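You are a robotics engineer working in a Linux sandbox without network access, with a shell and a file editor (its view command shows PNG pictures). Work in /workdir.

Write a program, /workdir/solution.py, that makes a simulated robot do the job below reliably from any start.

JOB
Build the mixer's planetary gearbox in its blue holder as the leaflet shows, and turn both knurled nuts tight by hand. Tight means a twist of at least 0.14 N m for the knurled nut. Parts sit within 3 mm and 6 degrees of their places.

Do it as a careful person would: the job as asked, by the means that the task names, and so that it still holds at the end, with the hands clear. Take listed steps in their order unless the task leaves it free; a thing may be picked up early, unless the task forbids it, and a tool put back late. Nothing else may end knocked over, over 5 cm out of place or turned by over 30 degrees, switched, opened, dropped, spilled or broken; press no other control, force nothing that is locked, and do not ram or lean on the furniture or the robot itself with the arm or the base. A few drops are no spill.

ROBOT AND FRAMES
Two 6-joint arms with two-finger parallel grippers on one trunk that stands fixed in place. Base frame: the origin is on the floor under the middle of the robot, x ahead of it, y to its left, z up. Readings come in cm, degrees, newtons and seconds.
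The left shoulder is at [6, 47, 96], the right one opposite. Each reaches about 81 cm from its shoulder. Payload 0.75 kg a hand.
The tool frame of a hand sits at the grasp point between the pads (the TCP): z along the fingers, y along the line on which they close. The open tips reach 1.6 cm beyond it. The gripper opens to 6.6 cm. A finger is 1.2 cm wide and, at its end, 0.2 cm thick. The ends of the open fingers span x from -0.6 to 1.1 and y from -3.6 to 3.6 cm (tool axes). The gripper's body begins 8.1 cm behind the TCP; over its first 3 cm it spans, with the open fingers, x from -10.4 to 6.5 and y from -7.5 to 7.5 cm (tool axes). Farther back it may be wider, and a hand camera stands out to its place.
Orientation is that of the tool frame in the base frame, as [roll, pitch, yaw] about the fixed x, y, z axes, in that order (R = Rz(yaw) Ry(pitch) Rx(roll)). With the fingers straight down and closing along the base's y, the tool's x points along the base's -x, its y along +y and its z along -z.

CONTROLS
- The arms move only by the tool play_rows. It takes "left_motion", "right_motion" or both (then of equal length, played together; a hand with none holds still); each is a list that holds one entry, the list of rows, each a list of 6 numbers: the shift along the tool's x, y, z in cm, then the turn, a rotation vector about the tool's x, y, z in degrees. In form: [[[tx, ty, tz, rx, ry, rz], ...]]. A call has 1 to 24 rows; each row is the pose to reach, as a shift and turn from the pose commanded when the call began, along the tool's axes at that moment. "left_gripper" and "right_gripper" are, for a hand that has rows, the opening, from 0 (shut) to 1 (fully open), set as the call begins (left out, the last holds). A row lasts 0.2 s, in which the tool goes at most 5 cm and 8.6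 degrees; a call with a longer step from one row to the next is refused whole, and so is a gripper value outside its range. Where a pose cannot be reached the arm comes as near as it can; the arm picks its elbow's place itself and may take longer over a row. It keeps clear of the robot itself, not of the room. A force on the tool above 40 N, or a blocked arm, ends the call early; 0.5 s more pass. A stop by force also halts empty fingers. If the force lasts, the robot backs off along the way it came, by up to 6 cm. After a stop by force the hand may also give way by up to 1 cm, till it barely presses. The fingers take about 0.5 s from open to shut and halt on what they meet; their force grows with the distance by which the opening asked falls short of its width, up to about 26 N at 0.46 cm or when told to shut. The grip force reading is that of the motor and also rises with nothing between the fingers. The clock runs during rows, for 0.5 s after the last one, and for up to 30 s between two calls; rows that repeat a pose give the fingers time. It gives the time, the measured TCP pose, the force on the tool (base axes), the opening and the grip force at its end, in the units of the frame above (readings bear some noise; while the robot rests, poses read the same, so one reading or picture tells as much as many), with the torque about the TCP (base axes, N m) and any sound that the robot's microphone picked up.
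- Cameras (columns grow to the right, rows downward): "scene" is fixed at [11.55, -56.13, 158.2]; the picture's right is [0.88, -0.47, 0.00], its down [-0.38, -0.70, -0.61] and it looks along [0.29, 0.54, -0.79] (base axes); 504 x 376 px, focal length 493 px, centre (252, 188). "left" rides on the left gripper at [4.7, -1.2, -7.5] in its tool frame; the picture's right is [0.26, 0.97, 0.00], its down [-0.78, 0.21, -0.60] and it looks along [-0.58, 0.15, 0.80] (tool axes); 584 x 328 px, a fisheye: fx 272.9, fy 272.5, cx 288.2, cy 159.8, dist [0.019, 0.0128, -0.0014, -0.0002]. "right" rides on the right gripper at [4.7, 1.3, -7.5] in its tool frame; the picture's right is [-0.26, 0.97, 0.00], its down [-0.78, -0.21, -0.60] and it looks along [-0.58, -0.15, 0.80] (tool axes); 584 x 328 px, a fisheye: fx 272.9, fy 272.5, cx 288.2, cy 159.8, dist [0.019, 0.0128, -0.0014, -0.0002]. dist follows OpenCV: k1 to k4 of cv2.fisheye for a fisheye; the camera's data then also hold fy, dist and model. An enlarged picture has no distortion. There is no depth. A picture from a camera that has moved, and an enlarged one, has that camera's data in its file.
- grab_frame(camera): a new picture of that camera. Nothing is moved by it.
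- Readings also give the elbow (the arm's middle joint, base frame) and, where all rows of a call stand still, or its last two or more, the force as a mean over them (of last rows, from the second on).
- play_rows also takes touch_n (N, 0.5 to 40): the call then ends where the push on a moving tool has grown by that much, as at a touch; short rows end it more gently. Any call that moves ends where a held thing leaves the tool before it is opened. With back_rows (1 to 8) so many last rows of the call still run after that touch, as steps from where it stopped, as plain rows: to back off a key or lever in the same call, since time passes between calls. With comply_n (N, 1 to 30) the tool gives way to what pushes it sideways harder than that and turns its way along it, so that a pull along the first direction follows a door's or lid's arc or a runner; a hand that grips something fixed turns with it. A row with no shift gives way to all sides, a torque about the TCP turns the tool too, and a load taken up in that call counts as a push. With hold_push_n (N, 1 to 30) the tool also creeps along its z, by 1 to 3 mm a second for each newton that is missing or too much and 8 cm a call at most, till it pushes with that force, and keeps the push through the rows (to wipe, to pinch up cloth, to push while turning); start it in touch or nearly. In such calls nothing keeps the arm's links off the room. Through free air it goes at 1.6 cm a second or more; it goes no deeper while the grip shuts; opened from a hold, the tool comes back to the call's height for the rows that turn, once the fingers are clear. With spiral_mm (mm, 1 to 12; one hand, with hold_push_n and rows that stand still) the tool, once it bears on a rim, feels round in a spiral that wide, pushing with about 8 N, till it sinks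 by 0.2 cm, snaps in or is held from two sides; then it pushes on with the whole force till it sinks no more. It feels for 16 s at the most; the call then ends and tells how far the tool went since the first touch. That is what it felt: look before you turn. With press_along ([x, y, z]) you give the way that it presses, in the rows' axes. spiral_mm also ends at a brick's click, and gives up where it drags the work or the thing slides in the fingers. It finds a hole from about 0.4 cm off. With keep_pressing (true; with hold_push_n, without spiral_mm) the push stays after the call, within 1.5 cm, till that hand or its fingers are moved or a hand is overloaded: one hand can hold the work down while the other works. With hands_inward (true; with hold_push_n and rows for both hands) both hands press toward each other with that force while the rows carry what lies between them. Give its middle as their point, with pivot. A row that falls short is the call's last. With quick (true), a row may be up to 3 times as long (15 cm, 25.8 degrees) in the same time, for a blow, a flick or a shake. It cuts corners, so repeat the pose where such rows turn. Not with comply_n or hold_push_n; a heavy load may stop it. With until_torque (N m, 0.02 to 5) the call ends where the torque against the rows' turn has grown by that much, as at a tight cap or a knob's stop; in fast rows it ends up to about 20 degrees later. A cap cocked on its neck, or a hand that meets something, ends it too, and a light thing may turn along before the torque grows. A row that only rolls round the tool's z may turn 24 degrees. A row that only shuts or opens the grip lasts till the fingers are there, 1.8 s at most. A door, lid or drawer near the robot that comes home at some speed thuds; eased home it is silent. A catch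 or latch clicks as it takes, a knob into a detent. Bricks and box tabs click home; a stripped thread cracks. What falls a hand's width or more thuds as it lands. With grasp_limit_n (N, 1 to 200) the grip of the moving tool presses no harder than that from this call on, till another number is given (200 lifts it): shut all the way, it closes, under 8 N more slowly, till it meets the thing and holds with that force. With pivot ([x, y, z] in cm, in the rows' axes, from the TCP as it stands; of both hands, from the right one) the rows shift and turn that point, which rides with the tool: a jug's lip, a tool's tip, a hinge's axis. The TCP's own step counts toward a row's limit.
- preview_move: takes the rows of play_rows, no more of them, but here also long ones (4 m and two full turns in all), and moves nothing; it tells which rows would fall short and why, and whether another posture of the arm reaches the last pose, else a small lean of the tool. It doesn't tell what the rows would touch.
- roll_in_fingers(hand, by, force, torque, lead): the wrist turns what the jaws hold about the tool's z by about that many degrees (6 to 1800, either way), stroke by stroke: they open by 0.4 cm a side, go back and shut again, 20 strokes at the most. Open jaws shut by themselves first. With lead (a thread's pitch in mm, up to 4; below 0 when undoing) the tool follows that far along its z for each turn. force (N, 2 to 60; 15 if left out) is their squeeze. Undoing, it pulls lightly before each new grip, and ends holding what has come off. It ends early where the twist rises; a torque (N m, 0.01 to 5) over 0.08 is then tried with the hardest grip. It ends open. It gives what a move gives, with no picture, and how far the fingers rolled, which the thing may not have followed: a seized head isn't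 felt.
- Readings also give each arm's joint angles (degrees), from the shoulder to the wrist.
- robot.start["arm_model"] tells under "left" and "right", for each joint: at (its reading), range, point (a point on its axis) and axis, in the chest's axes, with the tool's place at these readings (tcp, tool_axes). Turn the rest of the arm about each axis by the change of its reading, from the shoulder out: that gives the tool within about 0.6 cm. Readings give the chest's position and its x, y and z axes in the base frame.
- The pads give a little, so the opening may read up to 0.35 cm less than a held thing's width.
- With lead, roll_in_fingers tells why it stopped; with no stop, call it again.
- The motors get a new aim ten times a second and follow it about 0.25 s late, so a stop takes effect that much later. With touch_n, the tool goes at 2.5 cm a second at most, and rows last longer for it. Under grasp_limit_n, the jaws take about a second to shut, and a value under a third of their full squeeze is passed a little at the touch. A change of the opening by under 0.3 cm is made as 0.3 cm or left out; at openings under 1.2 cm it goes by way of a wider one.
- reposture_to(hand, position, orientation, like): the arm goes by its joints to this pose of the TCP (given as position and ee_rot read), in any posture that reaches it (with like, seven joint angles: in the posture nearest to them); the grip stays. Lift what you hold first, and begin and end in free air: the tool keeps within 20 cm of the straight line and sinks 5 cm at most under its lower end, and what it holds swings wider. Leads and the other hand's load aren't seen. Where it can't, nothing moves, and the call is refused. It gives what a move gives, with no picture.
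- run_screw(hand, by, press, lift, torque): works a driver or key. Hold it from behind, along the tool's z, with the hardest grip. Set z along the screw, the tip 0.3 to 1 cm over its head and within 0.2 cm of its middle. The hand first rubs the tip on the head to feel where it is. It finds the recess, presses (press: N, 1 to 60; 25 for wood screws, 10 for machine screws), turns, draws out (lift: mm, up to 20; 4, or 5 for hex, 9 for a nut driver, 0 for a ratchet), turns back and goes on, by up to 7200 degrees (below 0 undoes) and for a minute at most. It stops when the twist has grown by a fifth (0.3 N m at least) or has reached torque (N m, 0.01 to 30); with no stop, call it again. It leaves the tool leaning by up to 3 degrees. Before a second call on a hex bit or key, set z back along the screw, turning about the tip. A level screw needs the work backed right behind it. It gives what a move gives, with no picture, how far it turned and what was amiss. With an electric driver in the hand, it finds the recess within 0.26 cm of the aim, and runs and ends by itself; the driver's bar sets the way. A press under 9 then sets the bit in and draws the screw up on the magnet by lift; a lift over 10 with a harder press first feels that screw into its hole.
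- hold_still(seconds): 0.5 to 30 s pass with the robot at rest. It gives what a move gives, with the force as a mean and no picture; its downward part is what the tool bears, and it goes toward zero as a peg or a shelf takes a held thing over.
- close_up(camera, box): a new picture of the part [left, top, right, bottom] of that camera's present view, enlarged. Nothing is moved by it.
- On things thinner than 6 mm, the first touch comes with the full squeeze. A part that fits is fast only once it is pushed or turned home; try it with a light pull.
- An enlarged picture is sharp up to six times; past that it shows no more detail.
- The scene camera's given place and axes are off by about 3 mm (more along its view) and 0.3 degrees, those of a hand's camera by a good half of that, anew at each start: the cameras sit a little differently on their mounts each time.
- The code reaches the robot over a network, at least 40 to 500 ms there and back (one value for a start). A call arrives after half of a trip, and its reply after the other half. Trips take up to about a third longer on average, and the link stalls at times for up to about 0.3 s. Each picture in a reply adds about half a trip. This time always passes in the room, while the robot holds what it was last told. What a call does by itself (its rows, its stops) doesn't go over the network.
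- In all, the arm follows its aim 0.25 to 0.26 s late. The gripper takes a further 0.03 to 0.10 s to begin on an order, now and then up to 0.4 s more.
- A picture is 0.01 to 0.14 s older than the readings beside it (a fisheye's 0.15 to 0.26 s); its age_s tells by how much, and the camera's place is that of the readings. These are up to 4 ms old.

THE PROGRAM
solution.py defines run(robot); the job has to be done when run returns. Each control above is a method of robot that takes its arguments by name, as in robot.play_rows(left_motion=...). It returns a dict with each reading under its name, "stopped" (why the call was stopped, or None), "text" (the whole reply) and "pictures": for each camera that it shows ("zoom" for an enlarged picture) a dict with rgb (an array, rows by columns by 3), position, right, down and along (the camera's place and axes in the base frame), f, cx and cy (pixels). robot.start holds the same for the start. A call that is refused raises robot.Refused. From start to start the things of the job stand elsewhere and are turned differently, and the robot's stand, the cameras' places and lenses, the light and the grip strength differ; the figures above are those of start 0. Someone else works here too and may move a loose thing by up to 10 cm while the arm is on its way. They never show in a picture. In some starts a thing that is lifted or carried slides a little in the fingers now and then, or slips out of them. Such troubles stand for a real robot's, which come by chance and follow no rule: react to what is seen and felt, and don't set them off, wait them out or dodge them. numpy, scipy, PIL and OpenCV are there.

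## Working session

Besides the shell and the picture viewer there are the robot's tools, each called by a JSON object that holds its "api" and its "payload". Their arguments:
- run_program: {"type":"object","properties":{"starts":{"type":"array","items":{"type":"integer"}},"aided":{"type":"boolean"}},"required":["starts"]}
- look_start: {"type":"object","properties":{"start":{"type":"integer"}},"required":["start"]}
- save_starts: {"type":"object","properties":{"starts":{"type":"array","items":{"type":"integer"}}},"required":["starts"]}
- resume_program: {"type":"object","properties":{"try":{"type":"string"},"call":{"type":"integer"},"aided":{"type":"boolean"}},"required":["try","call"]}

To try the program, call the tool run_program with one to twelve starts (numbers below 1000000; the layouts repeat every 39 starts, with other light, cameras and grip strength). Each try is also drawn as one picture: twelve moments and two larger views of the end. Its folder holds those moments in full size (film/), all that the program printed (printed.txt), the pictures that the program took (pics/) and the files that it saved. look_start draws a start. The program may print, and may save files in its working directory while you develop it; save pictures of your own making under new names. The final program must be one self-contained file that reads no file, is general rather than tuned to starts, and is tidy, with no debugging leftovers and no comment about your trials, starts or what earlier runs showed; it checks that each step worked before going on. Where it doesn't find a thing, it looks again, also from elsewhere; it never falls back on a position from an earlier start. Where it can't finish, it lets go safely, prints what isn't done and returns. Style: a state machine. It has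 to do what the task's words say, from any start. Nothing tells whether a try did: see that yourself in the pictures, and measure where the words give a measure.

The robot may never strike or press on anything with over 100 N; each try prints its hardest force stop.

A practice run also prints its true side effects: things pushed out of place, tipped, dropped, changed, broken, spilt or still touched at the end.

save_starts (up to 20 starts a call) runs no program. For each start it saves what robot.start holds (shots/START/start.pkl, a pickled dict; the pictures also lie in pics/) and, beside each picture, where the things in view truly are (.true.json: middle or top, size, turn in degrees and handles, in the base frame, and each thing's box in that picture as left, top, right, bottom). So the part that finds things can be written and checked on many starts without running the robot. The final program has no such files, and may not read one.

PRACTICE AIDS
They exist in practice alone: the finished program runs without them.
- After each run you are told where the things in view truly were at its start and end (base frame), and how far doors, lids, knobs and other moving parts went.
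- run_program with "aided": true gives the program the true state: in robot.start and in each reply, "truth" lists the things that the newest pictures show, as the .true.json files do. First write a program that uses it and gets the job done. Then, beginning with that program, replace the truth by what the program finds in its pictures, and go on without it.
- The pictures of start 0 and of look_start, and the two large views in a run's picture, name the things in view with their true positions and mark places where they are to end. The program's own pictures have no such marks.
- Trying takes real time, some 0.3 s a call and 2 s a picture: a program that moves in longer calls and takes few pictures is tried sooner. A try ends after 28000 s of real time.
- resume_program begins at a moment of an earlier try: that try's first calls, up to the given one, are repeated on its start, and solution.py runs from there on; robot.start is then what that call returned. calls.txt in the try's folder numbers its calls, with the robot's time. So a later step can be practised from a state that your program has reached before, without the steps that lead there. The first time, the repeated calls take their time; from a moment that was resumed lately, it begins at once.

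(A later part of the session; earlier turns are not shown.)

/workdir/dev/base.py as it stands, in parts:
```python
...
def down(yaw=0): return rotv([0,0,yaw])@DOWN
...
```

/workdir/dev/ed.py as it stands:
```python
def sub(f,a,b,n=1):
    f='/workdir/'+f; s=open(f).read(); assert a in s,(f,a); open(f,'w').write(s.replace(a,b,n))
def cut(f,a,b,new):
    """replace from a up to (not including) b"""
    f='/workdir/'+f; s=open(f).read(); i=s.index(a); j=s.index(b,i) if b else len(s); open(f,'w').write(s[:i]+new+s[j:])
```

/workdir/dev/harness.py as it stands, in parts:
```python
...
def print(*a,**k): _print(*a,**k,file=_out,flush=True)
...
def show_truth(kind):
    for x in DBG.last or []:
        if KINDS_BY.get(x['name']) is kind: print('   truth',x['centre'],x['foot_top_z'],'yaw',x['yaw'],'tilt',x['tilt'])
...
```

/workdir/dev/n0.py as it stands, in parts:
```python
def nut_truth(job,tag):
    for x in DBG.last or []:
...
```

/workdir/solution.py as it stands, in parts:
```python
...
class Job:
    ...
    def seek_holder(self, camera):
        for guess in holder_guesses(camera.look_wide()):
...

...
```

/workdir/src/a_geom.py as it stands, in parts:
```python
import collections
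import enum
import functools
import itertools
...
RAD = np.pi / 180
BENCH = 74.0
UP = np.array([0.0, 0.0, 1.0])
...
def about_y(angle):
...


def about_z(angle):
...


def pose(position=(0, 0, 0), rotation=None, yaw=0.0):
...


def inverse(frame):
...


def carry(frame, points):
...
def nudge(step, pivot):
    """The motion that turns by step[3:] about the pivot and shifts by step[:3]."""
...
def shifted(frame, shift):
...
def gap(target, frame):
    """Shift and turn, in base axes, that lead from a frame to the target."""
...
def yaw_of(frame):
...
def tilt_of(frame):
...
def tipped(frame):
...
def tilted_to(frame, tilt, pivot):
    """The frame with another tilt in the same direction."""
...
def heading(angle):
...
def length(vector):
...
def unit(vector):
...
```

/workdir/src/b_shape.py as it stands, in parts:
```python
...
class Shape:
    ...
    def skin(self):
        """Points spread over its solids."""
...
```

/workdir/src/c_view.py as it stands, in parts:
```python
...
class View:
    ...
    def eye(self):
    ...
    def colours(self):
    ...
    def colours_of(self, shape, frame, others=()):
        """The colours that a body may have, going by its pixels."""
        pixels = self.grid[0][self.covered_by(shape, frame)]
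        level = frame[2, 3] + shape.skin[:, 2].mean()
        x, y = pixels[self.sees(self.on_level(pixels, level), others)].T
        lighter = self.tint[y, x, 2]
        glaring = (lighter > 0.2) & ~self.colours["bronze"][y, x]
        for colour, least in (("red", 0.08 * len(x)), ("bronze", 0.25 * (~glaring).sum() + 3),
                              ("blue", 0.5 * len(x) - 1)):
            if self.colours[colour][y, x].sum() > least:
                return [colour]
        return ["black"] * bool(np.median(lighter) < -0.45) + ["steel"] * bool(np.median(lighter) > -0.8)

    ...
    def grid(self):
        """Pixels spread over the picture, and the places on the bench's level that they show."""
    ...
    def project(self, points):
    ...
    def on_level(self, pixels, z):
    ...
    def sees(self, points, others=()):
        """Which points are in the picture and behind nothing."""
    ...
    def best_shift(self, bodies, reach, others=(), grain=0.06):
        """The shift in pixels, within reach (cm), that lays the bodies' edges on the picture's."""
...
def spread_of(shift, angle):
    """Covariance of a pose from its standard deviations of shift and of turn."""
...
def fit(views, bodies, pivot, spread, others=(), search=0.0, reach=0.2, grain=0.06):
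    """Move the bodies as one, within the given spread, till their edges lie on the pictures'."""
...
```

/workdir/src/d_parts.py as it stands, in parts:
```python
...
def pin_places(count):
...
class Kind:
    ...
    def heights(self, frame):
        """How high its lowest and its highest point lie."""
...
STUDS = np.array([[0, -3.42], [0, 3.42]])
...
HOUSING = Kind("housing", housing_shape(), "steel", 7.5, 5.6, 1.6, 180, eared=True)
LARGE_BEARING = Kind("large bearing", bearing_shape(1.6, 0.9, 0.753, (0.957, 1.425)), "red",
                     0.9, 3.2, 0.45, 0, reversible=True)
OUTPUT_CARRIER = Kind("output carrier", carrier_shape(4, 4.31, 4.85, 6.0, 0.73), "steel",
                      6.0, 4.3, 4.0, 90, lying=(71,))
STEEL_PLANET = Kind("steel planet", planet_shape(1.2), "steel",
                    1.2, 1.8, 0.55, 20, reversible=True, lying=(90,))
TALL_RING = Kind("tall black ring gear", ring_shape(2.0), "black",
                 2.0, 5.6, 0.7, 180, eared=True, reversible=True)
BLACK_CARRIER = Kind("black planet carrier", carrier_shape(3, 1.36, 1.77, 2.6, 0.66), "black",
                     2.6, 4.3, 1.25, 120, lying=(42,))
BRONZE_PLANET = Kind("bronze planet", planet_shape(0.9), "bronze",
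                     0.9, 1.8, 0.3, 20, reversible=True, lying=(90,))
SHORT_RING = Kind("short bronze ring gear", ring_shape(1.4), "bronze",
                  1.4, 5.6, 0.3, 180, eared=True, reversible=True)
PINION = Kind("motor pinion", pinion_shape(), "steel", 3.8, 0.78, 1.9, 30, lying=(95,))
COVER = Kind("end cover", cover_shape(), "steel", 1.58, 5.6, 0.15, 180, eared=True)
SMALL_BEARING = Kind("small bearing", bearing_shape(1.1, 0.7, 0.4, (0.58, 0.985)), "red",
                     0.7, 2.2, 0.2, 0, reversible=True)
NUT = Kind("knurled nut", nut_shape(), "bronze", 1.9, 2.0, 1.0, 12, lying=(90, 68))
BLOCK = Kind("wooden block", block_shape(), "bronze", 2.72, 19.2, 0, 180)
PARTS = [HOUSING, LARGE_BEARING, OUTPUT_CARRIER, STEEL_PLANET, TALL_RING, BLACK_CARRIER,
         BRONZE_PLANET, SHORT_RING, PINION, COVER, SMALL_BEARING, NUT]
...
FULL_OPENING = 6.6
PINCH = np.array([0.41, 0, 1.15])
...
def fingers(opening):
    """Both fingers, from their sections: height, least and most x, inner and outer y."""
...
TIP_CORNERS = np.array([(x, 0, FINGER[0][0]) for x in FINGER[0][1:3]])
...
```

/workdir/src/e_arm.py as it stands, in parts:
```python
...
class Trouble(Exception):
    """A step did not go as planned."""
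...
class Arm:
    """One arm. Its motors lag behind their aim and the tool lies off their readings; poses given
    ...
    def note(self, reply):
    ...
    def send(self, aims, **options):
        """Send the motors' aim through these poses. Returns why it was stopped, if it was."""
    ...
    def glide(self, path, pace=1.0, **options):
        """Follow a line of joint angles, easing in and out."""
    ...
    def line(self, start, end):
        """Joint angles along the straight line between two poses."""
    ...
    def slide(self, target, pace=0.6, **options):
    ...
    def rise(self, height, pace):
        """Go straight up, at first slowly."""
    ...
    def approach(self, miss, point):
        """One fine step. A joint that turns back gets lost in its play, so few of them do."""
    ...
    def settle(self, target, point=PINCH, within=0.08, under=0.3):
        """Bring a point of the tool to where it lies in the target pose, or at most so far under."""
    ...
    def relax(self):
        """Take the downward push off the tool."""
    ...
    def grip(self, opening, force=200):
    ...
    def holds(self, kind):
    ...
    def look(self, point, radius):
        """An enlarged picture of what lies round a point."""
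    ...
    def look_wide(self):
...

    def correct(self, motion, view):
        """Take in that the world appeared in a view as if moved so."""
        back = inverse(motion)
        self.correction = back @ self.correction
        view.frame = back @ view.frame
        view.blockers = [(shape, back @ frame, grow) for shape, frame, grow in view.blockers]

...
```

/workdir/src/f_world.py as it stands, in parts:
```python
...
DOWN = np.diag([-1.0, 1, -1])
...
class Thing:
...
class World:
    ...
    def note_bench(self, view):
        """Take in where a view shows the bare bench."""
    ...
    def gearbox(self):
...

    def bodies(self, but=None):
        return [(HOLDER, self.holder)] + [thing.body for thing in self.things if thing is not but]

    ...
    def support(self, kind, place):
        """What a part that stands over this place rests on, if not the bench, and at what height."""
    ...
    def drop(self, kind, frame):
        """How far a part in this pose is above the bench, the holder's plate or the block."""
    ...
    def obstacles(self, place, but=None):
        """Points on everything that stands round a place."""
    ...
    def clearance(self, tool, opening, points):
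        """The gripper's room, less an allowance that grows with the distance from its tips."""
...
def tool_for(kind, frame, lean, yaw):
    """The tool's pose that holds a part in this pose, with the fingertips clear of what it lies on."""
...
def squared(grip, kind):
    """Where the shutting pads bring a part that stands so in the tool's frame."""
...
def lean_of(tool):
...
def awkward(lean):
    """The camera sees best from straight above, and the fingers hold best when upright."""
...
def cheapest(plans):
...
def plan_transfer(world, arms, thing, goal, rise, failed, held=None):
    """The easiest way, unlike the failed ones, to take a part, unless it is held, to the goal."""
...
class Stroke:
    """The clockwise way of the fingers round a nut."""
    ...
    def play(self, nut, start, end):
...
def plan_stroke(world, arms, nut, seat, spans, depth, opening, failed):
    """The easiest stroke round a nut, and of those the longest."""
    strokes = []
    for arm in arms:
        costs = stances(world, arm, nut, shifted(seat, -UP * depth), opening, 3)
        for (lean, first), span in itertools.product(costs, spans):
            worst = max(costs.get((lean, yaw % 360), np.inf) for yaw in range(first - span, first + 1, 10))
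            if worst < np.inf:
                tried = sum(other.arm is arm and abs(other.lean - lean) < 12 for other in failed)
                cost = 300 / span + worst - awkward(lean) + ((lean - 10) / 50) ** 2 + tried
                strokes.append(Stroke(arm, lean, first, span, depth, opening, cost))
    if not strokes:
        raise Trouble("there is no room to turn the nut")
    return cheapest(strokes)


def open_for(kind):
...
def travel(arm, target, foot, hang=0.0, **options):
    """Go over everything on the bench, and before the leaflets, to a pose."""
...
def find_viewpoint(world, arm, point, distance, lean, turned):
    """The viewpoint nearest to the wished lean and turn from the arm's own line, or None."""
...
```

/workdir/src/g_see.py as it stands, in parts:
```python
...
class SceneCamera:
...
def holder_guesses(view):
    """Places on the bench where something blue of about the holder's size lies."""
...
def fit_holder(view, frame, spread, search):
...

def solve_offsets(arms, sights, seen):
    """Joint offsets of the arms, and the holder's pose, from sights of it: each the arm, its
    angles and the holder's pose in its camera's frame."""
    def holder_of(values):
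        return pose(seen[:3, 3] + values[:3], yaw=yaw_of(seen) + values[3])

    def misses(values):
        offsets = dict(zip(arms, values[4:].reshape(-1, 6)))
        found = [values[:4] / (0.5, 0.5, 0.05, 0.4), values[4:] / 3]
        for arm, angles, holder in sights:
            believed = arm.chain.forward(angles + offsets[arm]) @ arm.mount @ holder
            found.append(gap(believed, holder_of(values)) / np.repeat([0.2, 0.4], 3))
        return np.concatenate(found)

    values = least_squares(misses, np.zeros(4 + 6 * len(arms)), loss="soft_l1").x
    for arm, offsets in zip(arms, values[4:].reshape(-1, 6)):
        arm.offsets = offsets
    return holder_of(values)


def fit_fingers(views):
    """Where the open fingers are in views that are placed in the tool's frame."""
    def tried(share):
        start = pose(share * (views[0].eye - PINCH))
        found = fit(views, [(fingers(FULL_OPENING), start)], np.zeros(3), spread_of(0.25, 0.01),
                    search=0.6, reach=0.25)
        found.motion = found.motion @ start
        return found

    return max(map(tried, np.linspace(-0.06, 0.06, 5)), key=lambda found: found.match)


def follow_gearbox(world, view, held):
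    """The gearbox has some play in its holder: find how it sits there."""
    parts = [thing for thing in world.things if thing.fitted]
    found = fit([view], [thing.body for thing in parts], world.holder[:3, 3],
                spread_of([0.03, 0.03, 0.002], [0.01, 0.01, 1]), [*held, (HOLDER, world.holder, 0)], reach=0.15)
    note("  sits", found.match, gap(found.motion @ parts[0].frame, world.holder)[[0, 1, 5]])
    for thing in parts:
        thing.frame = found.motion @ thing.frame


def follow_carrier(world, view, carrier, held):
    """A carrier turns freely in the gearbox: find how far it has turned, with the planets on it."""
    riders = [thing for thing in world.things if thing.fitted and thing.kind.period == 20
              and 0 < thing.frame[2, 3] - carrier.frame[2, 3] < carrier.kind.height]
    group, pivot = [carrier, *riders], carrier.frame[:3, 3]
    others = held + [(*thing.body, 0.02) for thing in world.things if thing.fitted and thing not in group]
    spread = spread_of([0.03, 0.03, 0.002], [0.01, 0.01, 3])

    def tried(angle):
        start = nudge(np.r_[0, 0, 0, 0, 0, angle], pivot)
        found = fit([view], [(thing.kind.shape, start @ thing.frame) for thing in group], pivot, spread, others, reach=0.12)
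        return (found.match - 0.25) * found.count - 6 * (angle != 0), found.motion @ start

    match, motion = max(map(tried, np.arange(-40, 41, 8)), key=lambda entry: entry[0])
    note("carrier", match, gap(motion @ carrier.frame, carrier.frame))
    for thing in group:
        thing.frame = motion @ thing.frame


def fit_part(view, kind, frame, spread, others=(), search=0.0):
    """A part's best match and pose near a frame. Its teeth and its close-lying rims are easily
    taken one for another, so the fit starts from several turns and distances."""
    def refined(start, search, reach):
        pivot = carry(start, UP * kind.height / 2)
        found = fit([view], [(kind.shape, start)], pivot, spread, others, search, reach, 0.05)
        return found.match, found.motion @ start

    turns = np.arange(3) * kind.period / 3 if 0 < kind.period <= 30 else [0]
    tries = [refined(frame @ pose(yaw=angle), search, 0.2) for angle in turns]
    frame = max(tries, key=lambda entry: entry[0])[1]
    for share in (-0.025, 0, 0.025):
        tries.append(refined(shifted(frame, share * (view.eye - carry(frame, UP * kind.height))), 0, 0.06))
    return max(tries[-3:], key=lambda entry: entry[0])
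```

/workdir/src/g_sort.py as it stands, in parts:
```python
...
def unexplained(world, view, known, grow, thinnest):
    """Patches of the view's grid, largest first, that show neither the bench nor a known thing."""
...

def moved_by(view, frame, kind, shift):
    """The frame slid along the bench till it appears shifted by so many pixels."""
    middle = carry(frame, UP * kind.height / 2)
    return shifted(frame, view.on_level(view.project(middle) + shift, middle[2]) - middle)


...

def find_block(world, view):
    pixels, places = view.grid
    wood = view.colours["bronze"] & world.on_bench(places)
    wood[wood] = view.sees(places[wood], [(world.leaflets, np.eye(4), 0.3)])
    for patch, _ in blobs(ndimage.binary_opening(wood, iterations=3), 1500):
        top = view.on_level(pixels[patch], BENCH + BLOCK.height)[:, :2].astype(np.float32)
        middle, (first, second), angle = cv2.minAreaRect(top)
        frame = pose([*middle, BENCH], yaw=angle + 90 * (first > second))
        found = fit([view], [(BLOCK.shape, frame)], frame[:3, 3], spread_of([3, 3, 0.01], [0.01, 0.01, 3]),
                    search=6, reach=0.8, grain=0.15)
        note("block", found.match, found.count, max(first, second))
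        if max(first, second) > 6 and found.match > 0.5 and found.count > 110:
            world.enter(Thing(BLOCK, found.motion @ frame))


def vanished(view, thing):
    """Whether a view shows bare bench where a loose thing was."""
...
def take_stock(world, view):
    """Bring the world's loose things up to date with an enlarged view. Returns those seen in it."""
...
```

```bash
cd /workdir; python3 - <<'E'
exec(open('dev/ed.py').read())
f='src/f_world.py'
sub(f,"cost = 300 / span + worst - awkward(lean) + ((lean - 10) / 50) ** 2 + tried\n                strokes.append(Stroke(arm, lean, first, span, depth, opening, cost))",
 "strokes.append(Stroke(arm, lean, first, span, depth, opening, 300 / span + worst + tried))")
f='src/c_view.py'
sub(f,"level = frame[2, 3] + shape.skin[:, 2].mean()","level = carry(frame, shape.skin.mean(0))[2]")
sub(f,'''        x, y = pixels[self.sees(self.on_level(pixels, level), others)].T
''','''        x, y = pixels[self.sees(self.on_level(pixels, level), others)].T
        if not len(x):
            return []
''')
f='src/g_see.py'
cut(f,'def fit_part(view',None,'''def resting_spread(kind, frame, shift, rise):
    """How far off a part may be that lies about so on something."""
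    spread = spread_of([shift, shift, rise], [2.5, 2.5, 4] if tipped(frame) else 0.4)
    spread[3:, 3:] += 16 * bool(kind.period) * np.outer(frame[:3, 2], frame[:3, 2])
    return spread


def best(tries):
    return max(tries, key=lambda entry: entry[0])


def refine(views, kind, frame, spread, others=(), search=0.0, reach=0.2):
    found = fit(views, [(kind.shape, frame)], kind.middle(frame), spread, others, search, reach, 0.05)
    return found.match, found.motion @ frame


def fit_part(view, kind, frame, spread, others=(), search=0.0):
    """A part's best match and pose near a frame. Its teeth and its close-lying rims are easily
    taken one for another, so the fit starts from several turns and distances."""
    turns = np.arange(3) * kind.period / 3 if 0 < kind.period <= 30 else [0]
    _, frame = best(refine([view], kind, frame @ pose(yaw=angle), spread, others, search) for angle in turns)
    to_eye = view.eye - carry(frame, UP * kind.height)
    return best(refine([view], kind, shifted(frame, share * to_eye), spread, others, reach=0.06)
                for share in (-0.025, 0, 0.025))


def fit_slid(view, kind, frame, tool):
    """The best match and pose of a part that may have slid and tilted between the pads."""
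    pinch, spread = carry(tool, PINCH), spread_of(0.25, 3)
    return best(refine([view], kind, nudge(np.r_[-UP * sunk, tool[:3, 1] * tilt], pinch) @ frame, spread, search=0.7)
                for sunk, tilt in itertools.product((-0.4, 0, 0.4, 0.8), (0, -7, 7, -15, 15)))


def fit_caught(views, kind, seat, entry, others):
    """The best match and pose of a part that may be caught anywhere on the way to its seat."""
    tilts = [np.zeros(3), *(heading(np.arange(6) * 60.0) * 12)]
    starts = [shifted(nudge(np.r_[0, 0, 0, tilt], kind.middle(seat)) @ seat, UP * height)
              for tilt in tilts for height in np.arange(0, entry + 0.7, 0.4)]
    _, frame = best(refine(views, kind, start, spread_of(0.4, 4), others, 1.5) for start in starts)
    return best(refine(views, kind, frame @ pose(yaw=angle), spread_of(0.2, 3), others)
                for angle in np.arange(3) * (kind.period <= 30) * kind.period / 3)
''')
sub(f,'''    def tried(share):
        start = pose(share * (views[0].eye - PINCH))
        found = fit(views, [(fingers(FULL_OPENING), start)], np.zeros(3), spread_of(0.25, 0.01),
                    search=0.6, reach=0.25)
        found.motion = found.motion @ start
        return found

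    return max(map(tried, np.linspace(-0.06, 0.06, 5)), key=lambda found: found.match)
''','''    def tried(share):
        start = pose(share * (views[0].eye - PINCH))
        found = fit(views, [(fingers(FULL_OPENING), start)], np.zeros(3), spread_of(0.25, 0.01),
                    search=0.6, reach=0.25)
        return found.match, found.motion @ start

    return best(map(tried, np.linspace(-0.06, 0.06, 5)))
''')
sub(f,"match, motion = max(map(tried, np.arange(-40, 41, 8)), key=lambda entry: entry[0])","match, motion = best(map(tried, np.arange(-40, 41, 8)))")
sub(f,'''    note("  sits", found.match, gap(found.motion @ parts[0].frame, world.holder)[[0, 1, 5]])\n''','')

f='src/g_sort.py'
cut(f,'def moved_by(view','def find_block(','''def on_same_ray(view, kind, frame, level, shift=0):
    """The frame moved till the part's middle is on this level and appears shifted by so many pixels."""
    middle = kind.middle(frame)
    return shifted(frame, view.on_level(view.project(middle) + shift, level) - middle)


def rested(world, view, kind, frame):
    """The pose that looks the same in the view and rests on what lies under it."""
    if tipped(frame):
        for _ in range(2):
            frame = on_same_ray(view, kind, frame, kind.middle(frame)[2] - world.drop(kind, frame))
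        return frame
    for level in BENCH + np.array([2.72, 2.0, 1.2, 0.9, 0.7, 0.6, 0]):
        place = view.on_level(view.project(kind.middle(frame)), level + kind.height / 2)
        if world.support(kind, place)[1] > level - 0.05:
            break
    return pose([*place[:2], level], yaw=yaw_of(frame))


def search_for(world, view, kind, tilt, place, reach, others):
    """Where near a place the edges of a kind with this tilt lie best on the view's, and how well."""
    def laid(angle):
        frame = pose(rotation=about_z(angle) @ about_y(tilt))
        return shifted(frame, np.r_[(place - kind.middle(frame))[:2], BENCH - kind.heights(frame)[0]])

    def tried(frame, reach):
        shift, score = view.best_shift([(kind.shape, frame)], reach, others)
        return score, on_same_ray(view, kind, frame, kind.middle(frame)[2], shift)

    turns = np.arange(3) * kind.period / 3 if kind.period else [0]
    _, frame = best(tried(laid(angle), reach) for angle in (range(0, 360, 10) if tilt else turns))
    frame = rested(world, view, kind, frame)
    if kind.period > 30:
        turns = np.arange(0, kind.period, 5 if kind.eared else 10)
    score, frame = best(tried(frame @ pose(yaw=angle), 0.25 if kind.period > 30 else 0.6) for angle in turns)
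    return score, rested(world, view, kind, frame)


def weigh(view, kind, frame, others):
    """Fit a part near a frame. Returns the length of edge that speaks for it, its match and pose."""
    match, frame = fit_part(view, kind, frame, resting_spread(kind, frame, 0.3, 0.3), others)
    if (match < 0.5 or view.sees(carry(frame, kind.shape.skin)).mean() < 0.75
            or kind.colour not in view.colours_of(kind.shape, frame, others)):
        return 0.0, match, frame
    edges = len(view.edges([(kind.shape, frame)], others)[0]) * kind.shape.spacing
    return (match - 0.45) * math.sqrt(edges), match, frame


def identify(world, view, patch, others):
    """The part, upright or else tipped over, that best explains a patch of the view, or None."""
    pixels = view.grid[0][patch]
    span = 2 * cv2.minEnclosingCircle(view.grid[1][patch][:, :2].astype(np.float32))[1]

    def tried(kind, tilt):
        shown = view.colours[kind.colour][pixels[:, 1], pixels[:, 0]] if kind.colour != "steel" else [1]
        if span > 0.7 * (kind.size if tilt else kind.width) and np.mean(shown) > 0.03:
            place = view.on_level(pixels.mean(0), BENCH + (1 if tilt else min(kind.grip + 0.5, kind.height)))
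            reach = min(4, abs(span - kind.width) / 2 + 1)
            score, frame = search_for(world, view, kind, tilt, place, reach, others)
            if score > 0.2:
                return *weigh(view, kind, frame, others), kind
        return 0, 0, None, kind

    tries = [tried(kind, 0) for kind in PARTS]
    if best(tries)[1] < 0.65 or not best(tries)[0]:
        tries += [tried(kind, tilt) for kind in PARTS for tilt in kind.lying]
    note("  ident", "%.1f" % span, *("%s:%.0f/%.2f/%.2f" % (t[3].name, tilt_of(t[2]), t[1], t[0]) for t in sorted(tries, key=lambda t: (-t[0], -t[1]))[:3] if t[1]))
    evidence, _, frame, kind = best(tries)
    return Thing(kind, frame) if evidence else None


''')
E
cat > src/h_job.py <<'E'
# ----------------------------------------------------------------------------------------------
# The job.
# ----------------------------------------------------------------------------------------------


@dataclass
class Step:
    kind: Kind
    host: int | None  # the step whose part carries this one
    place: tuple  # in the host's frame
    entry: float  # the height over its seat at which it first meets the gearbox
    release: float  # the height at which the fingers have to let go


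STEPS = [
    Step(HOUSING, None, (0, 0, 2.4), 1.2, 0),
    Step(LARGE_BEARING, 0, (0, 0, 1.7), 0.9, 0.5),
    Step(OUTPUT_CARRIER, 0, (0, 0, -1.6), 4.2, 0.3),
    *(Step(STEEL_PLANET, 2, (*at, 4.85), 1.15, 0.7) for at in pin_places(4)),
    Step(TALL_RING, 0, (0, 0, 2.6), 4.9, 0),
    Step(BLACK_CARRIER, 2, (0, 0, 4.9), 1.15, 0.2),
    *(Step(BRONZE_PLANET, 8, (*at, 1.77), 0.83, 0.3) for at in pin_places(3)),
    Step(SHORT_RING, 0, (0, 0, 4.6), 2.9, 0),
    Step(PINION, 8, (0, 0, 1.77), 0.9, 0),
    Step(COVER, 0, (0, 0, 6.0), 2.85, 0),
    Step(SMALL_BEARING, 14, (0, 0, 0.88), 1.95, 0.55),
    *(Step(NUT, 0, (*at, 6.8), 0.72, 0.5) for at in STUDS),
]
PITCH = 0.08
RUN_DOWN = 2100  # how far a nut turns before it nears its seat
TIGHT = 0.14  # N m
STATIONS = [(5, -15), (9, -30), (-10, -30), (-11, -11), (-11, 9), (4, 8), (9, 29), (-9, 27)]
STANDS = [(28, 25, 0), (22, 30, 35), (22, 30, -35), (22, 5, 0), (21, -20, 30), (19, -35, 20), (19, -30, -25)]
PATIENCE = 8  # setbacks in one step


class State(enum.Enum):
    (FIND_HOLDER, CALIBRATE, SURVEY, SEARCH, CHOOSE, PICK, INSERT, SET_DOWN, CHECK, SCREW, TIGHTEN,
     NEXT_STEP, RECOVER, GIVE_UP, FINISH, END) = range(16)


class Job:
    """A state machine: each state is the method of its name, and returns the next state."""

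    def __init__(self, robot):
        self.robot = robot
        self.arms = [Arm(robot, name) for name in ("left", "right")]
        self.scene = SceneCamera(robot)
        self.world = None
        self.arm = None  # the one at work; the other is parked
        self.plan = None
        self.grip = None  # the held part's pose in the tool's frame
        self.built = []
        self.stroke = None
        self.turned = 0  # by how much the step's nut has been turned
        self.failed = []  # the step's plans that did not work
        self.failed_strokes = []
        self.setbacks = 0
        self.last_seen = None  # where a part went missing
        self.doubts = []
        self.state = self.interrupted = State.FIND_HOLDER

    def run(self):
        while self.state is not State.END:
            try:
                self.state = getattr(self, self.state.name.lower())()
            except (Trouble, self.robot.Refused) as trouble:
                print(f"{self.state.name.lower()}: {trouble}")
                self.setbacks += 1
                if self.state is State.FINISH:
                    self.state = State.END
                elif self.state is State.GIVE_UP:
                    self.state = State.FINISH
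                elif self.world is None or self.setbacks > PATIENCE + 2:
                    self.state = State.GIVE_UP
                elif self.state is not State.RECOVER:
                    self.interrupted, self.state = self.state, State.RECOVER

    @property
    def step(self):
        return STEPS[len(self.built)]

    @property
    def seat(self):
        base = self.world.holder if self.step.host is None else self.built[self.step.host].frame
        return pose(carry(base, self.step.place), yaw=yaw_of(base))

    @property
    def rest(self):
        """Where the step's part should now be, once it is let go."""
        left = max(0, self.step.release - PITCH * self.turned / 360) if self.step.kind is NUT else 0
        return shifted(self.seat, UP * left)

    def lacking(self):
        needed = collections.Counter(step.kind for step in STEPS)
        return needed - collections.Counter(thing.kind for thing in self.world.things)

    # Moving about ------------------------------------------------------------------------------

    def go(self, arm, target):
        """Travel with what the arm holds, or else with open fingers."""
        if self.arm not in (None, arm):
            self.park(self.arm)
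        self.arm, arm.correction = arm, np.eye(4)
        if self.grip is None:
            arm.asked = FULL_OPENING
            travel(arm, target, self.world.foot, **{arm.name + "_gripper": 1.0})
        else:
            travel(arm, target, self.world.foot, self.plan.thing.kind.grip + 0.5)

    def park(self, arm):
        arm.correction = np.eye(4)
        travel(arm, pose(arm.chain.shoulder + (24, 0, 8), DOWN), self.world.foot if self.world else 99)

    # Getting to know the bench -----------------------------------------------------------------

    def find_holder(self):
        holder = seek_holder(self.scene, 0.01)
        for arm in self.arms:
            self.park(arm)
        if holder is None:
            holder = seek_holder(self.scene, 0.01)
        for arm in self.arms:
            if holder is None:
                travel(arm, pose((32, arm.chain.shoulder[1] / 5, BENCH + 28), about_y(-45) @ DOWN), 99)
                holder = seek_holder(arm, 3)
                self.park(arm)
        if holder is None:
            raise Trouble("the blue holder is not to be seen")
        self.world = World(holder)
        return State.CALIBRATE

    def calibrate(self):
        """Look at the holder from several stands with each arm, and at the arm's own fingers."""
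        world, seen, sights = self.world, self.world.holder, []
        for arm in self.arms:
            glimpses, before = [], len(sights)
            for distance, lean, turned in STANDS:
                target = find_viewpoint(world, arm, world.holder[:3, 3] + 2 * UP, distance, lean, turned)
                if target is None:
                    continue
                self.go(arm, target)
                doubt = 1 if len(sights) > before else 2.2
                view = arm.look(world.holder[:3, 3] + 2 * UP, 5 + 4 * doubt)
                found = fit_holder(view, world.holder, spread_of(doubt, 2 * doubt), 2.6 * doubt)
                if found.match > 0.55:
                    sights.append((arm, arm.angles, inverse(view.frame) @ found.motion @ world.holder))
                    world.holder = solve_offsets(self.arms, sights, seen)
                if not glimpses or (len(glimpses) == 1 and lean < -25):
                    glimpses.append(arm.look_at_fingers())
            if len(sights) < before + 3:
                raise Trouble(f"the {arm.name} camera does not make out the holder")
            match, motion = fit_fingers(glimpses)
            note("fingers", match, motion[:3, 3], len(sights))
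            if match > 0.5:
                arm.mount = inverse(motion) @ arm.mount
            world.holder = solve_offsets(self.arms, sights, seen)
            note(arm.offsets, world.holder[:3, 3], yaw_of(world.holder))
        self.world = World(world.holder)
        return State.SURVEY

    def look_round(self, point, fresh, lean=-20, turned=0):
        """Look at the bench round a point, and closely at whatever is not among the fresh things."""
        world = self.world
        arm = self.arms[int(point[1] < world.holder[1, 3] / 2)]
        arm.correction = np.eye(4)
        target = find_viewpoint(world, arm, point, 30, lean, turned)
        if target is None:
            return
        self.go(arm, target)
        wide = arm.look_wide()
        world.note_bench(wide)
        world.things = [thing for thing in world.things if thing.fitted or not vanished(wide, thing)]
        find_block(world, wide)
        tried = length(wide.grid[1] - point) > 13
        for _ in range(16):
            known = [thing for thing in world.things if thing.fitted or thing.kind is BLOCK] + fresh
            patches = [patch for patch in unexplained(world, wide, known, 0.7, 0.6) if tried[patch].mean() < 0.6]
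            if not patches:
                break
            places = wide.on_level(wide.grid[0][patches[0]], BENCH + 1)
            middle = (places.min(0) + places.max(0)) / 2
            radius = np.clip(length(places - middle).max() + 2, 5, 9)
            fresh += take_stock(world, arm.look(middle, radius))
            tried |= patches[0] | (length(wide.grid[1] - middle) < 3)

    def survey(self):
        fresh = []
        for ahead, left in STATIONS:
            self.look_round(self.world.holder[:3, 3] + (ahead, left, 0), fresh)
        return State.SEARCH

    def search(self):
        """Look again for what is lacking: first where it was last, then everywhere from other sides."""
        points = [self.world.holder[:3, 3] + (ahead, left, 0) for ahead, left in [(0, 0), *STATIONS]]
        if self.last_seen is not None:
            points = sorted([self.last_seen, *points], key=lambda point: length(point - self.last_seen))
        for lean, turned in ((-20, 0), (0, 35), (-30, -35)):
            fresh = []
            for point in points:
                if not self.lacking():
                    return State.CHOOSE
                note("lacking", [kind.name for kind in self.lacking()])
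                self.look_round(point, fresh, lean, turned)
        if any(thing.kind is self.step.kind for thing in self.world.loose()):
            return State.CHOOSE
        print(f"The {self.step.kind.name} is not to be found.")
        return State.GIVE_UP

    # Choosing what to move ---------------------------------------------------------------------

    def choose(self):
        """Plan to fit the step's part, or first to set aside what is in the way."""
        world, step = self.world, self.step
        wanted = [thing for thing in world.loose() if thing.kind is step.kind]
        wanted = [thing for thing in wanted if world.in_holder(thing)] or wanted
        if not wanted:
            return State.SEARCH
        for thing in world.loose():
            if thing not in wanted and world.hinders(thing, wanted) and self.plan_aside(thing):
                return State.PICK
        goal = shifted(self.seat, UP * step.release)
        self.plan = cheapest(plan_transfer(world, self.arms, thing, goal, step.entry + 3, self.failed)
                             for thing in wanted)
        if self.plan:
            self.plan.fits = True
            return State.PICK
        near = sorted(world.loose(), key=lambda thing: length(thing.middle - wanted[0].middle))
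        if self.setbacks < PATIENCE and any(map(self.plan_aside, near[:3])):
            self.setbacks += 1
            return State.PICK
        world.things = [thing for thing in world.things if thing not in wanted]
        raise Trouble(f"there is no way to bring the {step.kind.name} to its place")

    def plan_aside(self, thing):
        self.plan = plan_aside(self.world, self.arms, thing, self.failed)
        return self.plan

    def next_step(self):
        self.plan.thing.fitted = True
        self.built.append(self.plan.thing)
        self.plan, self.failed, self.failed_strokes, self.setbacks, self.turned = None, [], [], 0, 0
        return State.FINISH if len(self.built) == len(STEPS) else State.CHOOSE

    # Taking a part -----------------------------------------------------------------------------

    def locate(self, search):
        """Look at the loose part; correct where it lies and how the arm stands to the bench."""
        arm, thing, kind = self.arm, self.plan.thing, self.plan.thing.kind
        view = arm.look(thing.middle, kind.size * 0.6 + search + 0.6)
        others = [(*body, 0.05) for body in self.world.bodies(thing)]
        spread = resting_spread(kind, thing.frame, search, 0.4)
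        match, frame = fit_part(view, kind, thing.frame, spread, others, search)
        note("locate", kind.name, match, gap(frame, thing.frame))
        if match < 0.45 or kind.colour not in view.colours_of(kind.shape, frame, others):
            raise Trouble(f"the {kind.name} is not where it was")
        level = frame if tipped(frame) else tilted_to(frame, tilt_of(thing.frame), kind.middle(frame))
        sunk = kind.heights(thing.frame)[0] - kind.heights(level)[0]
        # A picture tells the distance of a small part less surely than the arm knows its height.
        ray = unit(kind.middle(frame) - view.eye) * np.clip((3.3 / kind.width) ** 2, 0.5, 2.5)
        along = ray * ray[2] * sunk / (1 + ray[2] ** 2)
        thing.frame = shifted(level, np.r_[along[:2], sunk])
        arm.correct(shifted(frame, along) @ inverse(thing.frame), view)

    def pick(self):
        plan = self.plan
        arm, thing, kind = plan.arm, plan.thing, plan.thing.kind
        note("==", kind.name, arm.name, plan.lean, plan.pick_yaw, plan.place_yaw, plan.cost, "" if plan.fits else "ASIDE", thing.middle, tilt_of(thing.frame))

        def target(height=0.0):
            return shifted(tool_for(kind, thing.frame, plan.lean, plan.pick_yaw), UP * height)

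        tool = target()
        above = kind.heights(thing.frame)[1] - carry(tool, TIP_CORNERS)[:, 2].min() + 2.5
        back = -unit(tool[:3, 2] * (1, 1, 0)) * above * max(0, math.tan(lean_of(tool) * RAD) - 0.2)
        self.go(arm, shifted(target(above), back))
        self.locate(1.7)
        arm.grip(open_for(kind))
        near = min(1.2, above - 2)
        arm.glide(arm.line(arm.tool, target(above - 1.7)) + arm.line(target(above - 1.7), target(near)), 0.5)
        self.locate(0.4)
        arm.settle(target(0.5), within=0.12)
        arm.settle(target(0.06), within=0.1, under=0.1)
        arm.grip(0, 12)
        arm.grip(0)
        note("opening", arm.opening, arm.miss(target(), PINCH))
        if not arm.holds(kind):
            raise Trouble(f"the fingers did not shut on the {kind.name}")
        self.grip = squared(inverse(arm.tool) @ thing.frame, kind)
        arm.rise(5, 0.5)
        self.check_grip(self.look_at_held())
        return State.INSERT if plan.fits else State.SET_DOWN

    def look_at_held(self):
        kind = self.plan.thing.kind
        return self.arm.look(kind.middle(self.arm.tool @ self.grip), kind.size * 0.55 + 0.8)

    def follow_grip(self, view):
        """Follow the part in the fingers: by a little, or by more if it has clearly slid."""
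        arm, thing, kind = self.arm, self.plan.thing, self.plan.thing.kind
        held = arm.tool @ self.grip
        spread = spread_of([0.1, 0.1, 0.03], 0.2)
        spread[3:, 3:] += 9 * bool(kind.period) * np.outer(held[:3, 2], held[:3, 2])
        match, frame = refine([view], kind, held, spread, reach=0.15)
        slid = refine([view], kind, held, spread_of(0.3, [4, 4, 6]), search=0.7)
        if max(match, slid[0]) < 0.55 or slid[0] > match + 0.08:
            slid = best([slid, fit_slid(view, kind, held, arm.tool)])
        note("grip", match, gap(frame, held), *(("SLID", slid[0], gap(slid[1], held)) if slid[0] > match + 0.08 else ()))
        if slid[0] > match + 0.08:
            match, frame = slid
        if match > 0.4:
            thing.frame, self.grip = frame, inverse(arm.tool) @ frame
        return match > 0.4

    def check_grip(self, view):
        if not (self.arm.holds(self.plan.thing.kind) and self.follow_grip(view)):
            raise Trouble(f"the {self.plan.thing.kind.name} is not in the fingers as it should be")

    # Putting it in -----------------------------------------------------------------------------

    def sight_gearbox(self, height, search=0.0):
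        """Look at the gearbox; correct how the arm stands to it, and how far its carrier has turned."""
        arm, world, thing = self.arm, self.world, self.plan.thing
        point = self.seat[:3, 3] + UP * height
        view = arm.look(point, 5.5)

        def in_front():
            frame = thing.frame if self.grip is None else arm.tool @ self.grip
            return [] if thing.fitted else [(thing.kind.shape, frame, 0.08)]

        found = fit([view], world.gearbox(), point, spread_of(0.4, 0.7), in_front(), search, 0.25)
        note("gearbox", found.match, found.count, gap(found.motion @ pose(point), pose(point)))
        if found.match < 0.3 and not search:
            found = fit([view], world.gearbox(), point, spread_of(0.6, 1), in_front(), 1.5, 0.25)
        if found.match < 0.3:
            raise Trouble("the gearbox does not look as it should")
        arm.correct(found.motion, view)
        if self.built:
            follow_gearbox(world, view, in_front())
        for first, last in ((2, 7), (8, 13)):
            if first < len(self.built) <= last:
                follow_carrier(world, view, self.built[first], in_front())
        return view

    def carrying_to(self, goal, height):
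        """The tool's pose that holds the part so high over its goal."""
        plan, kind = self.plan, self.plan.thing.kind
        turned = yaw_of(inverse(goal) @ tool_for(kind, goal, plan.lean, plan.place_yaw) @ self.grip)
        turned = 180 * round(turned / 180) if kind.eared else turned
        return shifted(goal, UP * height) @ pose(yaw=turned) @ inverse(self.grip)

    def lower(self):
        """Feed the held part down. Where it is held up at the entry, feel round under a light push."""
        arm, step, foot = self.arm, self.step, self.grip[:3, 3]
        free, touches, held_at = [arm.force[2]], 0, np.inf
        trace = []
        for count in range(80):
            miss = arm.miss(self.carrying_to(self.seat, step.release), foot)
            height, aside = step.release - miss[2], length(miss[:2])
            push, inside = arm.force[2] - np.median(free), height < step.entry - 0.5
            trace.append("%.2f/%.2f/%.0f" % (height - step.entry, aside, push))
            if height < held_at - 0.25:
                touches, held_at = 0, height
            nearly = -miss[2] < min(0.25, (step.entry - step.release) / 3)
            if miss[2] > -0.06 or touches > (2 if nearly else 4 if step.kind is NUT else 8 if inside else 26):
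                break
            if push > (4.5 if inside and not nearly else 2.5) and height < step.entry + 0.3:
                touches += 1
                if touches > 3 and not inside:
                    miss[:2] += heading(55.0 * touches)[:2] * min(0.2, 0.02 + 0.012 * touches)
                miss[2] = np.clip((push - (7 if inside else 5)) / 25, -0.08, 0.15)
            elif height > step.entry - 0.15:
                miss[2] = -np.clip(height - step.entry - 0.1, 0.2 if aside < 0.08 + count / 300 else 0.02, 0.3)
            else:
                miss[2] = max(miss[2] - 0.05, -0.4)
                miss[:2] *= max(0, 1 - 0.05 / aside)
            if height > step.entry + 0.15:
                free.append(arm.force[2])
            arm.approach(miss, foot)
        note("down", *trace, "left", height - step.release)
        if push > 2.5:
            arm.relax()

    def insert(self):
        arm, step, kind, entry = self.arm, self.step, self.step.kind, self.step.entry

        def target(height):
            return self.carrying_to(self.seat, height)

        def watch(search=0.0):
            self.check_grip(self.sight_gearbox(entry, search))
            miss = arm.miss(target(0), self.grip[:3, 3])
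            note("seen", miss, "over entry", -miss[2] - entry)
            return -miss[2], length(miss[:2])

        def home(height, aside, tried):
            if kind is NUT:
                return height < entry + 0.1 and aside < 0.09 + 0.02 * tried
            return (height < step.release + (0.3 if aside < 0.07 else 0.15)
                    or height < entry - (2 if tried < 2 else 0.35))

        arm.correction = np.eye(4)
        self.go(arm, target(max(entry + 1.5, BENCH + 10.5 - self.seat[2, 3] - kind.grip)))
        height, _ = watch(1.0)
        if height > entry + 1.7:
            arm.glide(arm.line(arm.tool, target(height)) + arm.line(target(height), target(entry + 1.2)), 0.4)
        for tried in range(4):
            arm.settle(target(entry + 0.6), self.grip[:3, 3], 0.12)
            watch()
            self.lower()
            if home(*watch(), tried):
                self.let_go(target(self.rest[2, 3] - self.seat[2, 3]) @ self.grip)
                return State.CHECK
            show_truth(kind)
            arm.slide(target(entry + 0.9), 0.2)
        raise Trouble(f"the {kind.name} does not go in")

    def let_go(self, resting):
        """Open as far as there is room, and rise."""
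        arm, thing, kind = self.arm, self.plan.thing, self.plan.thing.kind
        points = self.world.obstacles(resting[:3, 3] + UP * kind.grip, thing)
        widths = [width for width in np.linspace(open_for(kind), kind.width + 0.5, 4)
                  if self.world.clearance(shifted(arm.tool, UP * 0.2), width, points) > 0.1]
        thing.frame, self.grip = resting, None
        arm.grip(max(widths, default=kind.width + 0.5))
        arm.rise(max(3, max(kind.heights(resting)[1] + 3, BENCH + 12) - arm.tool[2, 3]), 0.4)
        arm.grip(FULL_OPENING)

    def see_seated(self, view):
        """The step's part's pose if the view shows it in its place, else None."""
        thing, kind = self.plan.thing, self.step.kind
        others = [(*body, 0.02) for body in self.world.bodies(thing)]
        start = pose(self.rest[:3, 3], yaw=yaw_of(thing.frame))
        match, frame = fit_part(view, kind, start, resting_spread(kind, start, 0.1, 0.3), others)
        miss = frame[:3, 3] - start[:3, 3]
        note("placed", match, gap(frame, start))
        if match < 0.5 or length(miss[:2]) > 0.22 or abs(miss[2]) > 0.45:
            return None
        thing.frame = pose(start[:3, 3] + np.clip(miss, -0.06, 0.06) * (0.5, 0.5, 0), yaw=yaw_of(frame))
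        return frame

    def check(self):
        """See that the part sits in its place; if one view leaves a doubt, look from other sides."""
        world, thing, kind, views = self.world, self.plan.thing, self.step.kind, []
        thing.frame = pose(self.rest[:3, 3], yaw=yaw_of(thing.frame))
        for stand in (None, (-25, 0), (5, 40), (5, -40)):
            target = stand and find_viewpoint(world, self.arm, self.seat[:3, 3], 17, *stand)
            if target is not None:
                self.go(self.arm, target)
            views.append(self.sight_gearbox(0, 1.0 if stand else 0.0))
            if self.see_seated(views[-1]) is not None:
                return State.SCREW if kind is NUT else State.NEXT_STEP
        others = [(*body, 0.02) for body in world.bodies(thing)]
        match, frame = fit_caught(views[1:], kind, thing.frame, self.step.entry, others)
        note("caught", match, gap(frame, thing.frame))
        print(f"check: the {kind.name} does not sit in its place")
        self.failed.append(self.plan)
        self.plan, self.turned, self.setbacks = None, 0, self.setbacks + 1
        if match > 0.5:
            thing.frame = frame
        else:
            world.things.remove(thing)
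            self.last_seen = world.holder[:3, 3]
        return State.SEARCH if self.setbacks < PATIENCE else State.GIVE_UP

    def set_down(self):
        """Put the held part on the bench, feeling for it."""
        arm, plan, kind = self.arm, self.plan, self.plan.thing.kind
        arm.correction = np.eye(4)
        self.go(arm, self.carrying_to(plan.goal, 3))
        self.follow_grip(self.look_at_held())
        arm.slide(self.carrying_to(plan.goal, 1.5), 0.4)
        arm.settle(self.carrying_to(plan.goal, 1.2), self.grip[:3, 3], 0.3)
        free = [arm.force[2]]
        trace = []
        for _ in range(30):
            miss = arm.miss(self.carrying_to(plan.goal, -1), self.grip[:3, 3])
            trace.append("%.2f/%.0f" % (-1 - miss[2], arm.force[2]))
            if miss[2] > 0 or (miss[2] > -1.7 and arm.force[2] > np.median(free[:4]) + 4):
                break
            free.append(arm.force[2])
            arm.approach(np.r_[0, 0, -0.2, miss[3:]], self.grip[:3, 3])
        note("set down", *trace)
        arm.relax()
        resting = arm.tool @ self.grip
        if kind.reversible or not tipped(resting):
            resting = tilted_to(resting, 0, resting[:3, 3])
        self.let_go(shifted(resting, -UP * self.world.drop(kind, resting)))
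        self.locate(0.8)
        self.plan = None
        return State.CHOOSE

    # Turning a nut -----------------------------------------------------------------------------

    def watch_nut(self, search=0.0):
        """The nut's height over its seat."""
        self.sight_gearbox(1, search)
        frame = self.see_seated(self.arm.look(NUT.middle(self.rest), 2.2))
        nut_truth(self, self.turned)
        if frame is None:
            raise Trouble("the nut is not where it should be on its stud")
        return frame[2, 3] - self.seat[2, 3]

    def reach_nut(self, spans, depth, opening):
        """Plan a stroke, and bring the open fingers round the nut. Returns its height."""
        for arm in self.arms:
            arm.correction = np.eye(4)
        stroke = self.stroke = plan_stroke(self.world, self.arms, self.plan.thing, self.seat,
                                           spans, depth, opening, self.failed_strokes)
        note("strokes", stroke.arm.name, stroke.lean, stroke.first, stroke.span)
        self.go(stroke.arm, stroke.tool(self.rest, height=3 + depth))
        self.watch_nut(1.0)
        self.arm.grip(opening)
        self.arm.slide(stroke.tool(self.rest, height=1.3 + depth), 0.4)
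        height = self.watch_nut()
        self.arm.settle(stroke.tool(self.rest), under=0.2)
        return height

    def turn_nut(self, force=200):
        """One stroke, there and back. Returns the twist at its end."""
        arm, stroke = self.arm, self.stroke
        arm.settle(stroke.tool(self.rest), within=0.15, under=0.2)
        if force:
            arm.grip(0, force)
            if not arm.holds(NUT):
                raise Trouble("the fingers did not shut on the nut")
        stroke.play(self.rest, 0, 1)
        twist, miss = arm.torque[2], arm.miss(stroke.tool(self.rest, 1), PINCH)
        note("stroke", self.turned, force, arm.torque, arm.force, arm.opening, miss, stroke.drift)
        if force:
            arm.grip(stroke.opening)
            self.turned += stroke.span
            if self.turned < RUN_DOWN:
                stroke.drift[:2] -= 0.5 * miss[:2]
        stroke.play(self.rest, 1, 0)
        return twist

    def screw(self):
        """Run the nut down its stud in long strokes."""
        if self.turned + 120 <= RUN_DOWN:
            began, height = self.turned, self.reach_nut(range(30, 121, 10), 0, 3.2)
            for count in range((RUN_DOWN - began) // self.stroke.span):
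                self.turn_nut(200 if count else 12)
                if count % 5 == 1:
                    self.watch_nut()
            if height - self.watch_nut() < PITCH * (self.turned - began) / 360 - 0.25:
                self.turned = began
                raise Trouble("the nut does not come down")
            self.arm.rise(3, 0.3)
        return State.TIGHTEN

    def tighten(self):
        """Go on in short strokes with a low, hard grip, till the fingers have slipped on the nut
        several times under a twist that is tight. The first strokes, with open fingers, tell what
        twist the arm's own friction shows."""
        self.reach_nut([40], 0.45, 2.8)
        idle = np.median([self.turn_nut(0) for _ in range(3)])
        slips = []
        for count in range(45):
            twist = self.turn_nut() - idle
            if twist > 0.06:
                slips.append(twist)
            if len(slips) >= 7 and np.percentile(slips[-7:], 70) >= TIGHT or len(slips) == 20:
                break
            if count % 6 == 5:
                self.watch_nut()
        note("tight", idle, np.array(slips))
        if len(slips) < 7:
            raise Trouble("the nut does not get tight")
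        if max(slips) < TIGHT:
            self.doubts.append(f"a nut took only about {max(slips):.2f} N m before the fingers slipped")
        self.arm.rise(3.5, 0.3)
        self.watch_nut(0.6)
        return State.NEXT_STEP

    # When things go wrong ----------------------------------------------------------------------

    def recover(self):
        """Get the hand free, and find out where things stand."""
        world, arm, plan, state = self.world, self.arm, self.plan, self.interrupted
        if arm:
            arm.send([arm.aim])
        if plan and self.grip is not None and arm.opening > 0.4:
            self.failed.append(plan)
            arm.rise(2 + self.step.entry, 0.2)
            self.plan = plan_aside(world, [arm], plan.thing, [], plan) or plan
            return State.GIVE_UP if self.plan is plan else State.SET_DOWN
        self.grip = None
        if arm:
            if arm.asked == 0:
                arm.grip(arm.opening + 0.8)
            arm.rise(max(2, BENCH + 13 - arm.tool[2, 3]), 0.3)
        if self.setbacks >= PATIENCE:
            return State.GIVE_UP
        if plan is None:
            return state
        if state in (State.SCREW, State.TIGHTEN):
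            self.failed_strokes.append(self.stroke or plan)
            return State.CHECK
        self.failed.append(plan)
        if state is State.CHECK or (state is State.INSERT and length((arm.tool - self.seat)[:2, 3]) < 6):
            return State.CHECK
        world.things.remove(plan.thing)
        self.plan, self.last_seen = None, np.r_[arm.tool[:2, 3], BENCH]
        return State.SEARCH

    def give_up(self):
        """Leave what is still in the hand on whatever lies under it."""
        arm = self.arm
        if self.grip is not None:
            with contextlib.suppress(Trouble):
                arm.slide(shifted(arm.tool, UP * (BENCH + 1 - arm.tool[2, 3])), 0.2, touch_n=6)
            self.grip = None
            arm.grip(arm.opening + 1)
            arm.rise(8, 0.3)
        return State.FINISH

    def finish(self):
        undone = [step.kind.name for step in STEPS[len(self.built):]] + self.doubts
        print("Not done: " + ", ".join(undone) if undone else "The gearbox is built and its nuts are tight.")
        if self.arm:
            self.park(self.arm)
        return State.END


def run(robot):
    Job(robot).run()
E
python3 - <<'E'
exec(open('/workdir/dev/ed.py').read())
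sub('src/a_geom.py','import collections\n','import collections\nimport contextlib\n')
sub('src/e_arm.py','''    def correct(self, motion, view):''','''    def look_at_fingers(self):
        """A picture of the open fingers, placed in the tool's frame."""
        view = self.look(carry(self.tool, [0.3, 0, 1]), 4.5)
        view.blockers, view.frame = [], self.mount
        return view

    def correct(self, motion, view):''')
sub('src/g_see.py','''def solve_offsets(''','''def seek_holder(camera, tilt):
    """The holder's pose as seen by a camera whose own tilt is known so well, or None."""
    for guess in holder_guesses(camera.look_wide()):
        view = camera.look(guess[:3, 3] + 2 * UP, 9)
        found = fit_holder(view, guess, spread_of([3, 3, tilt], [tilt, tilt, 2 + tilt]), 5)
        if found.match > 0.55:
            return pose([*(found.motion @ guess)[:2, 3], BENCH], yaw=yaw_of(found.motion))
    return None


def solve_offsets(''')
sub('src/f_world.py','''    def bodies(self, but=None):''','''    def loose(self):
        return [thing for thing in self.things if not thing.fitted and thing.kind is not BLOCK]

    def in_holder(self, thing):
        return length((thing.middle - self.holder[:3, 3])[:2]) < 4.5 and thing.frame[2, 3] > BENCH + 0.7

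    def hinders(self, thing, wanted):
        """Whether a loose thing stands on a wanted one, or stands tall beside the holder."""
        if length((thing.middle - self.holder[:3, 3])[:2]) < 8 and thing.kind.heights(thing.frame)[1] > BENCH + 2.6:
            return True
        return not tipped(thing.frame) and self.support(thing.kind, thing.frame[:3, 3])[0] in wanted

    def bodies(self, but=None):''')
E
grep -n "standing_spread\|moved_by\|slant" src/*.py
```

```text
(no output)
```

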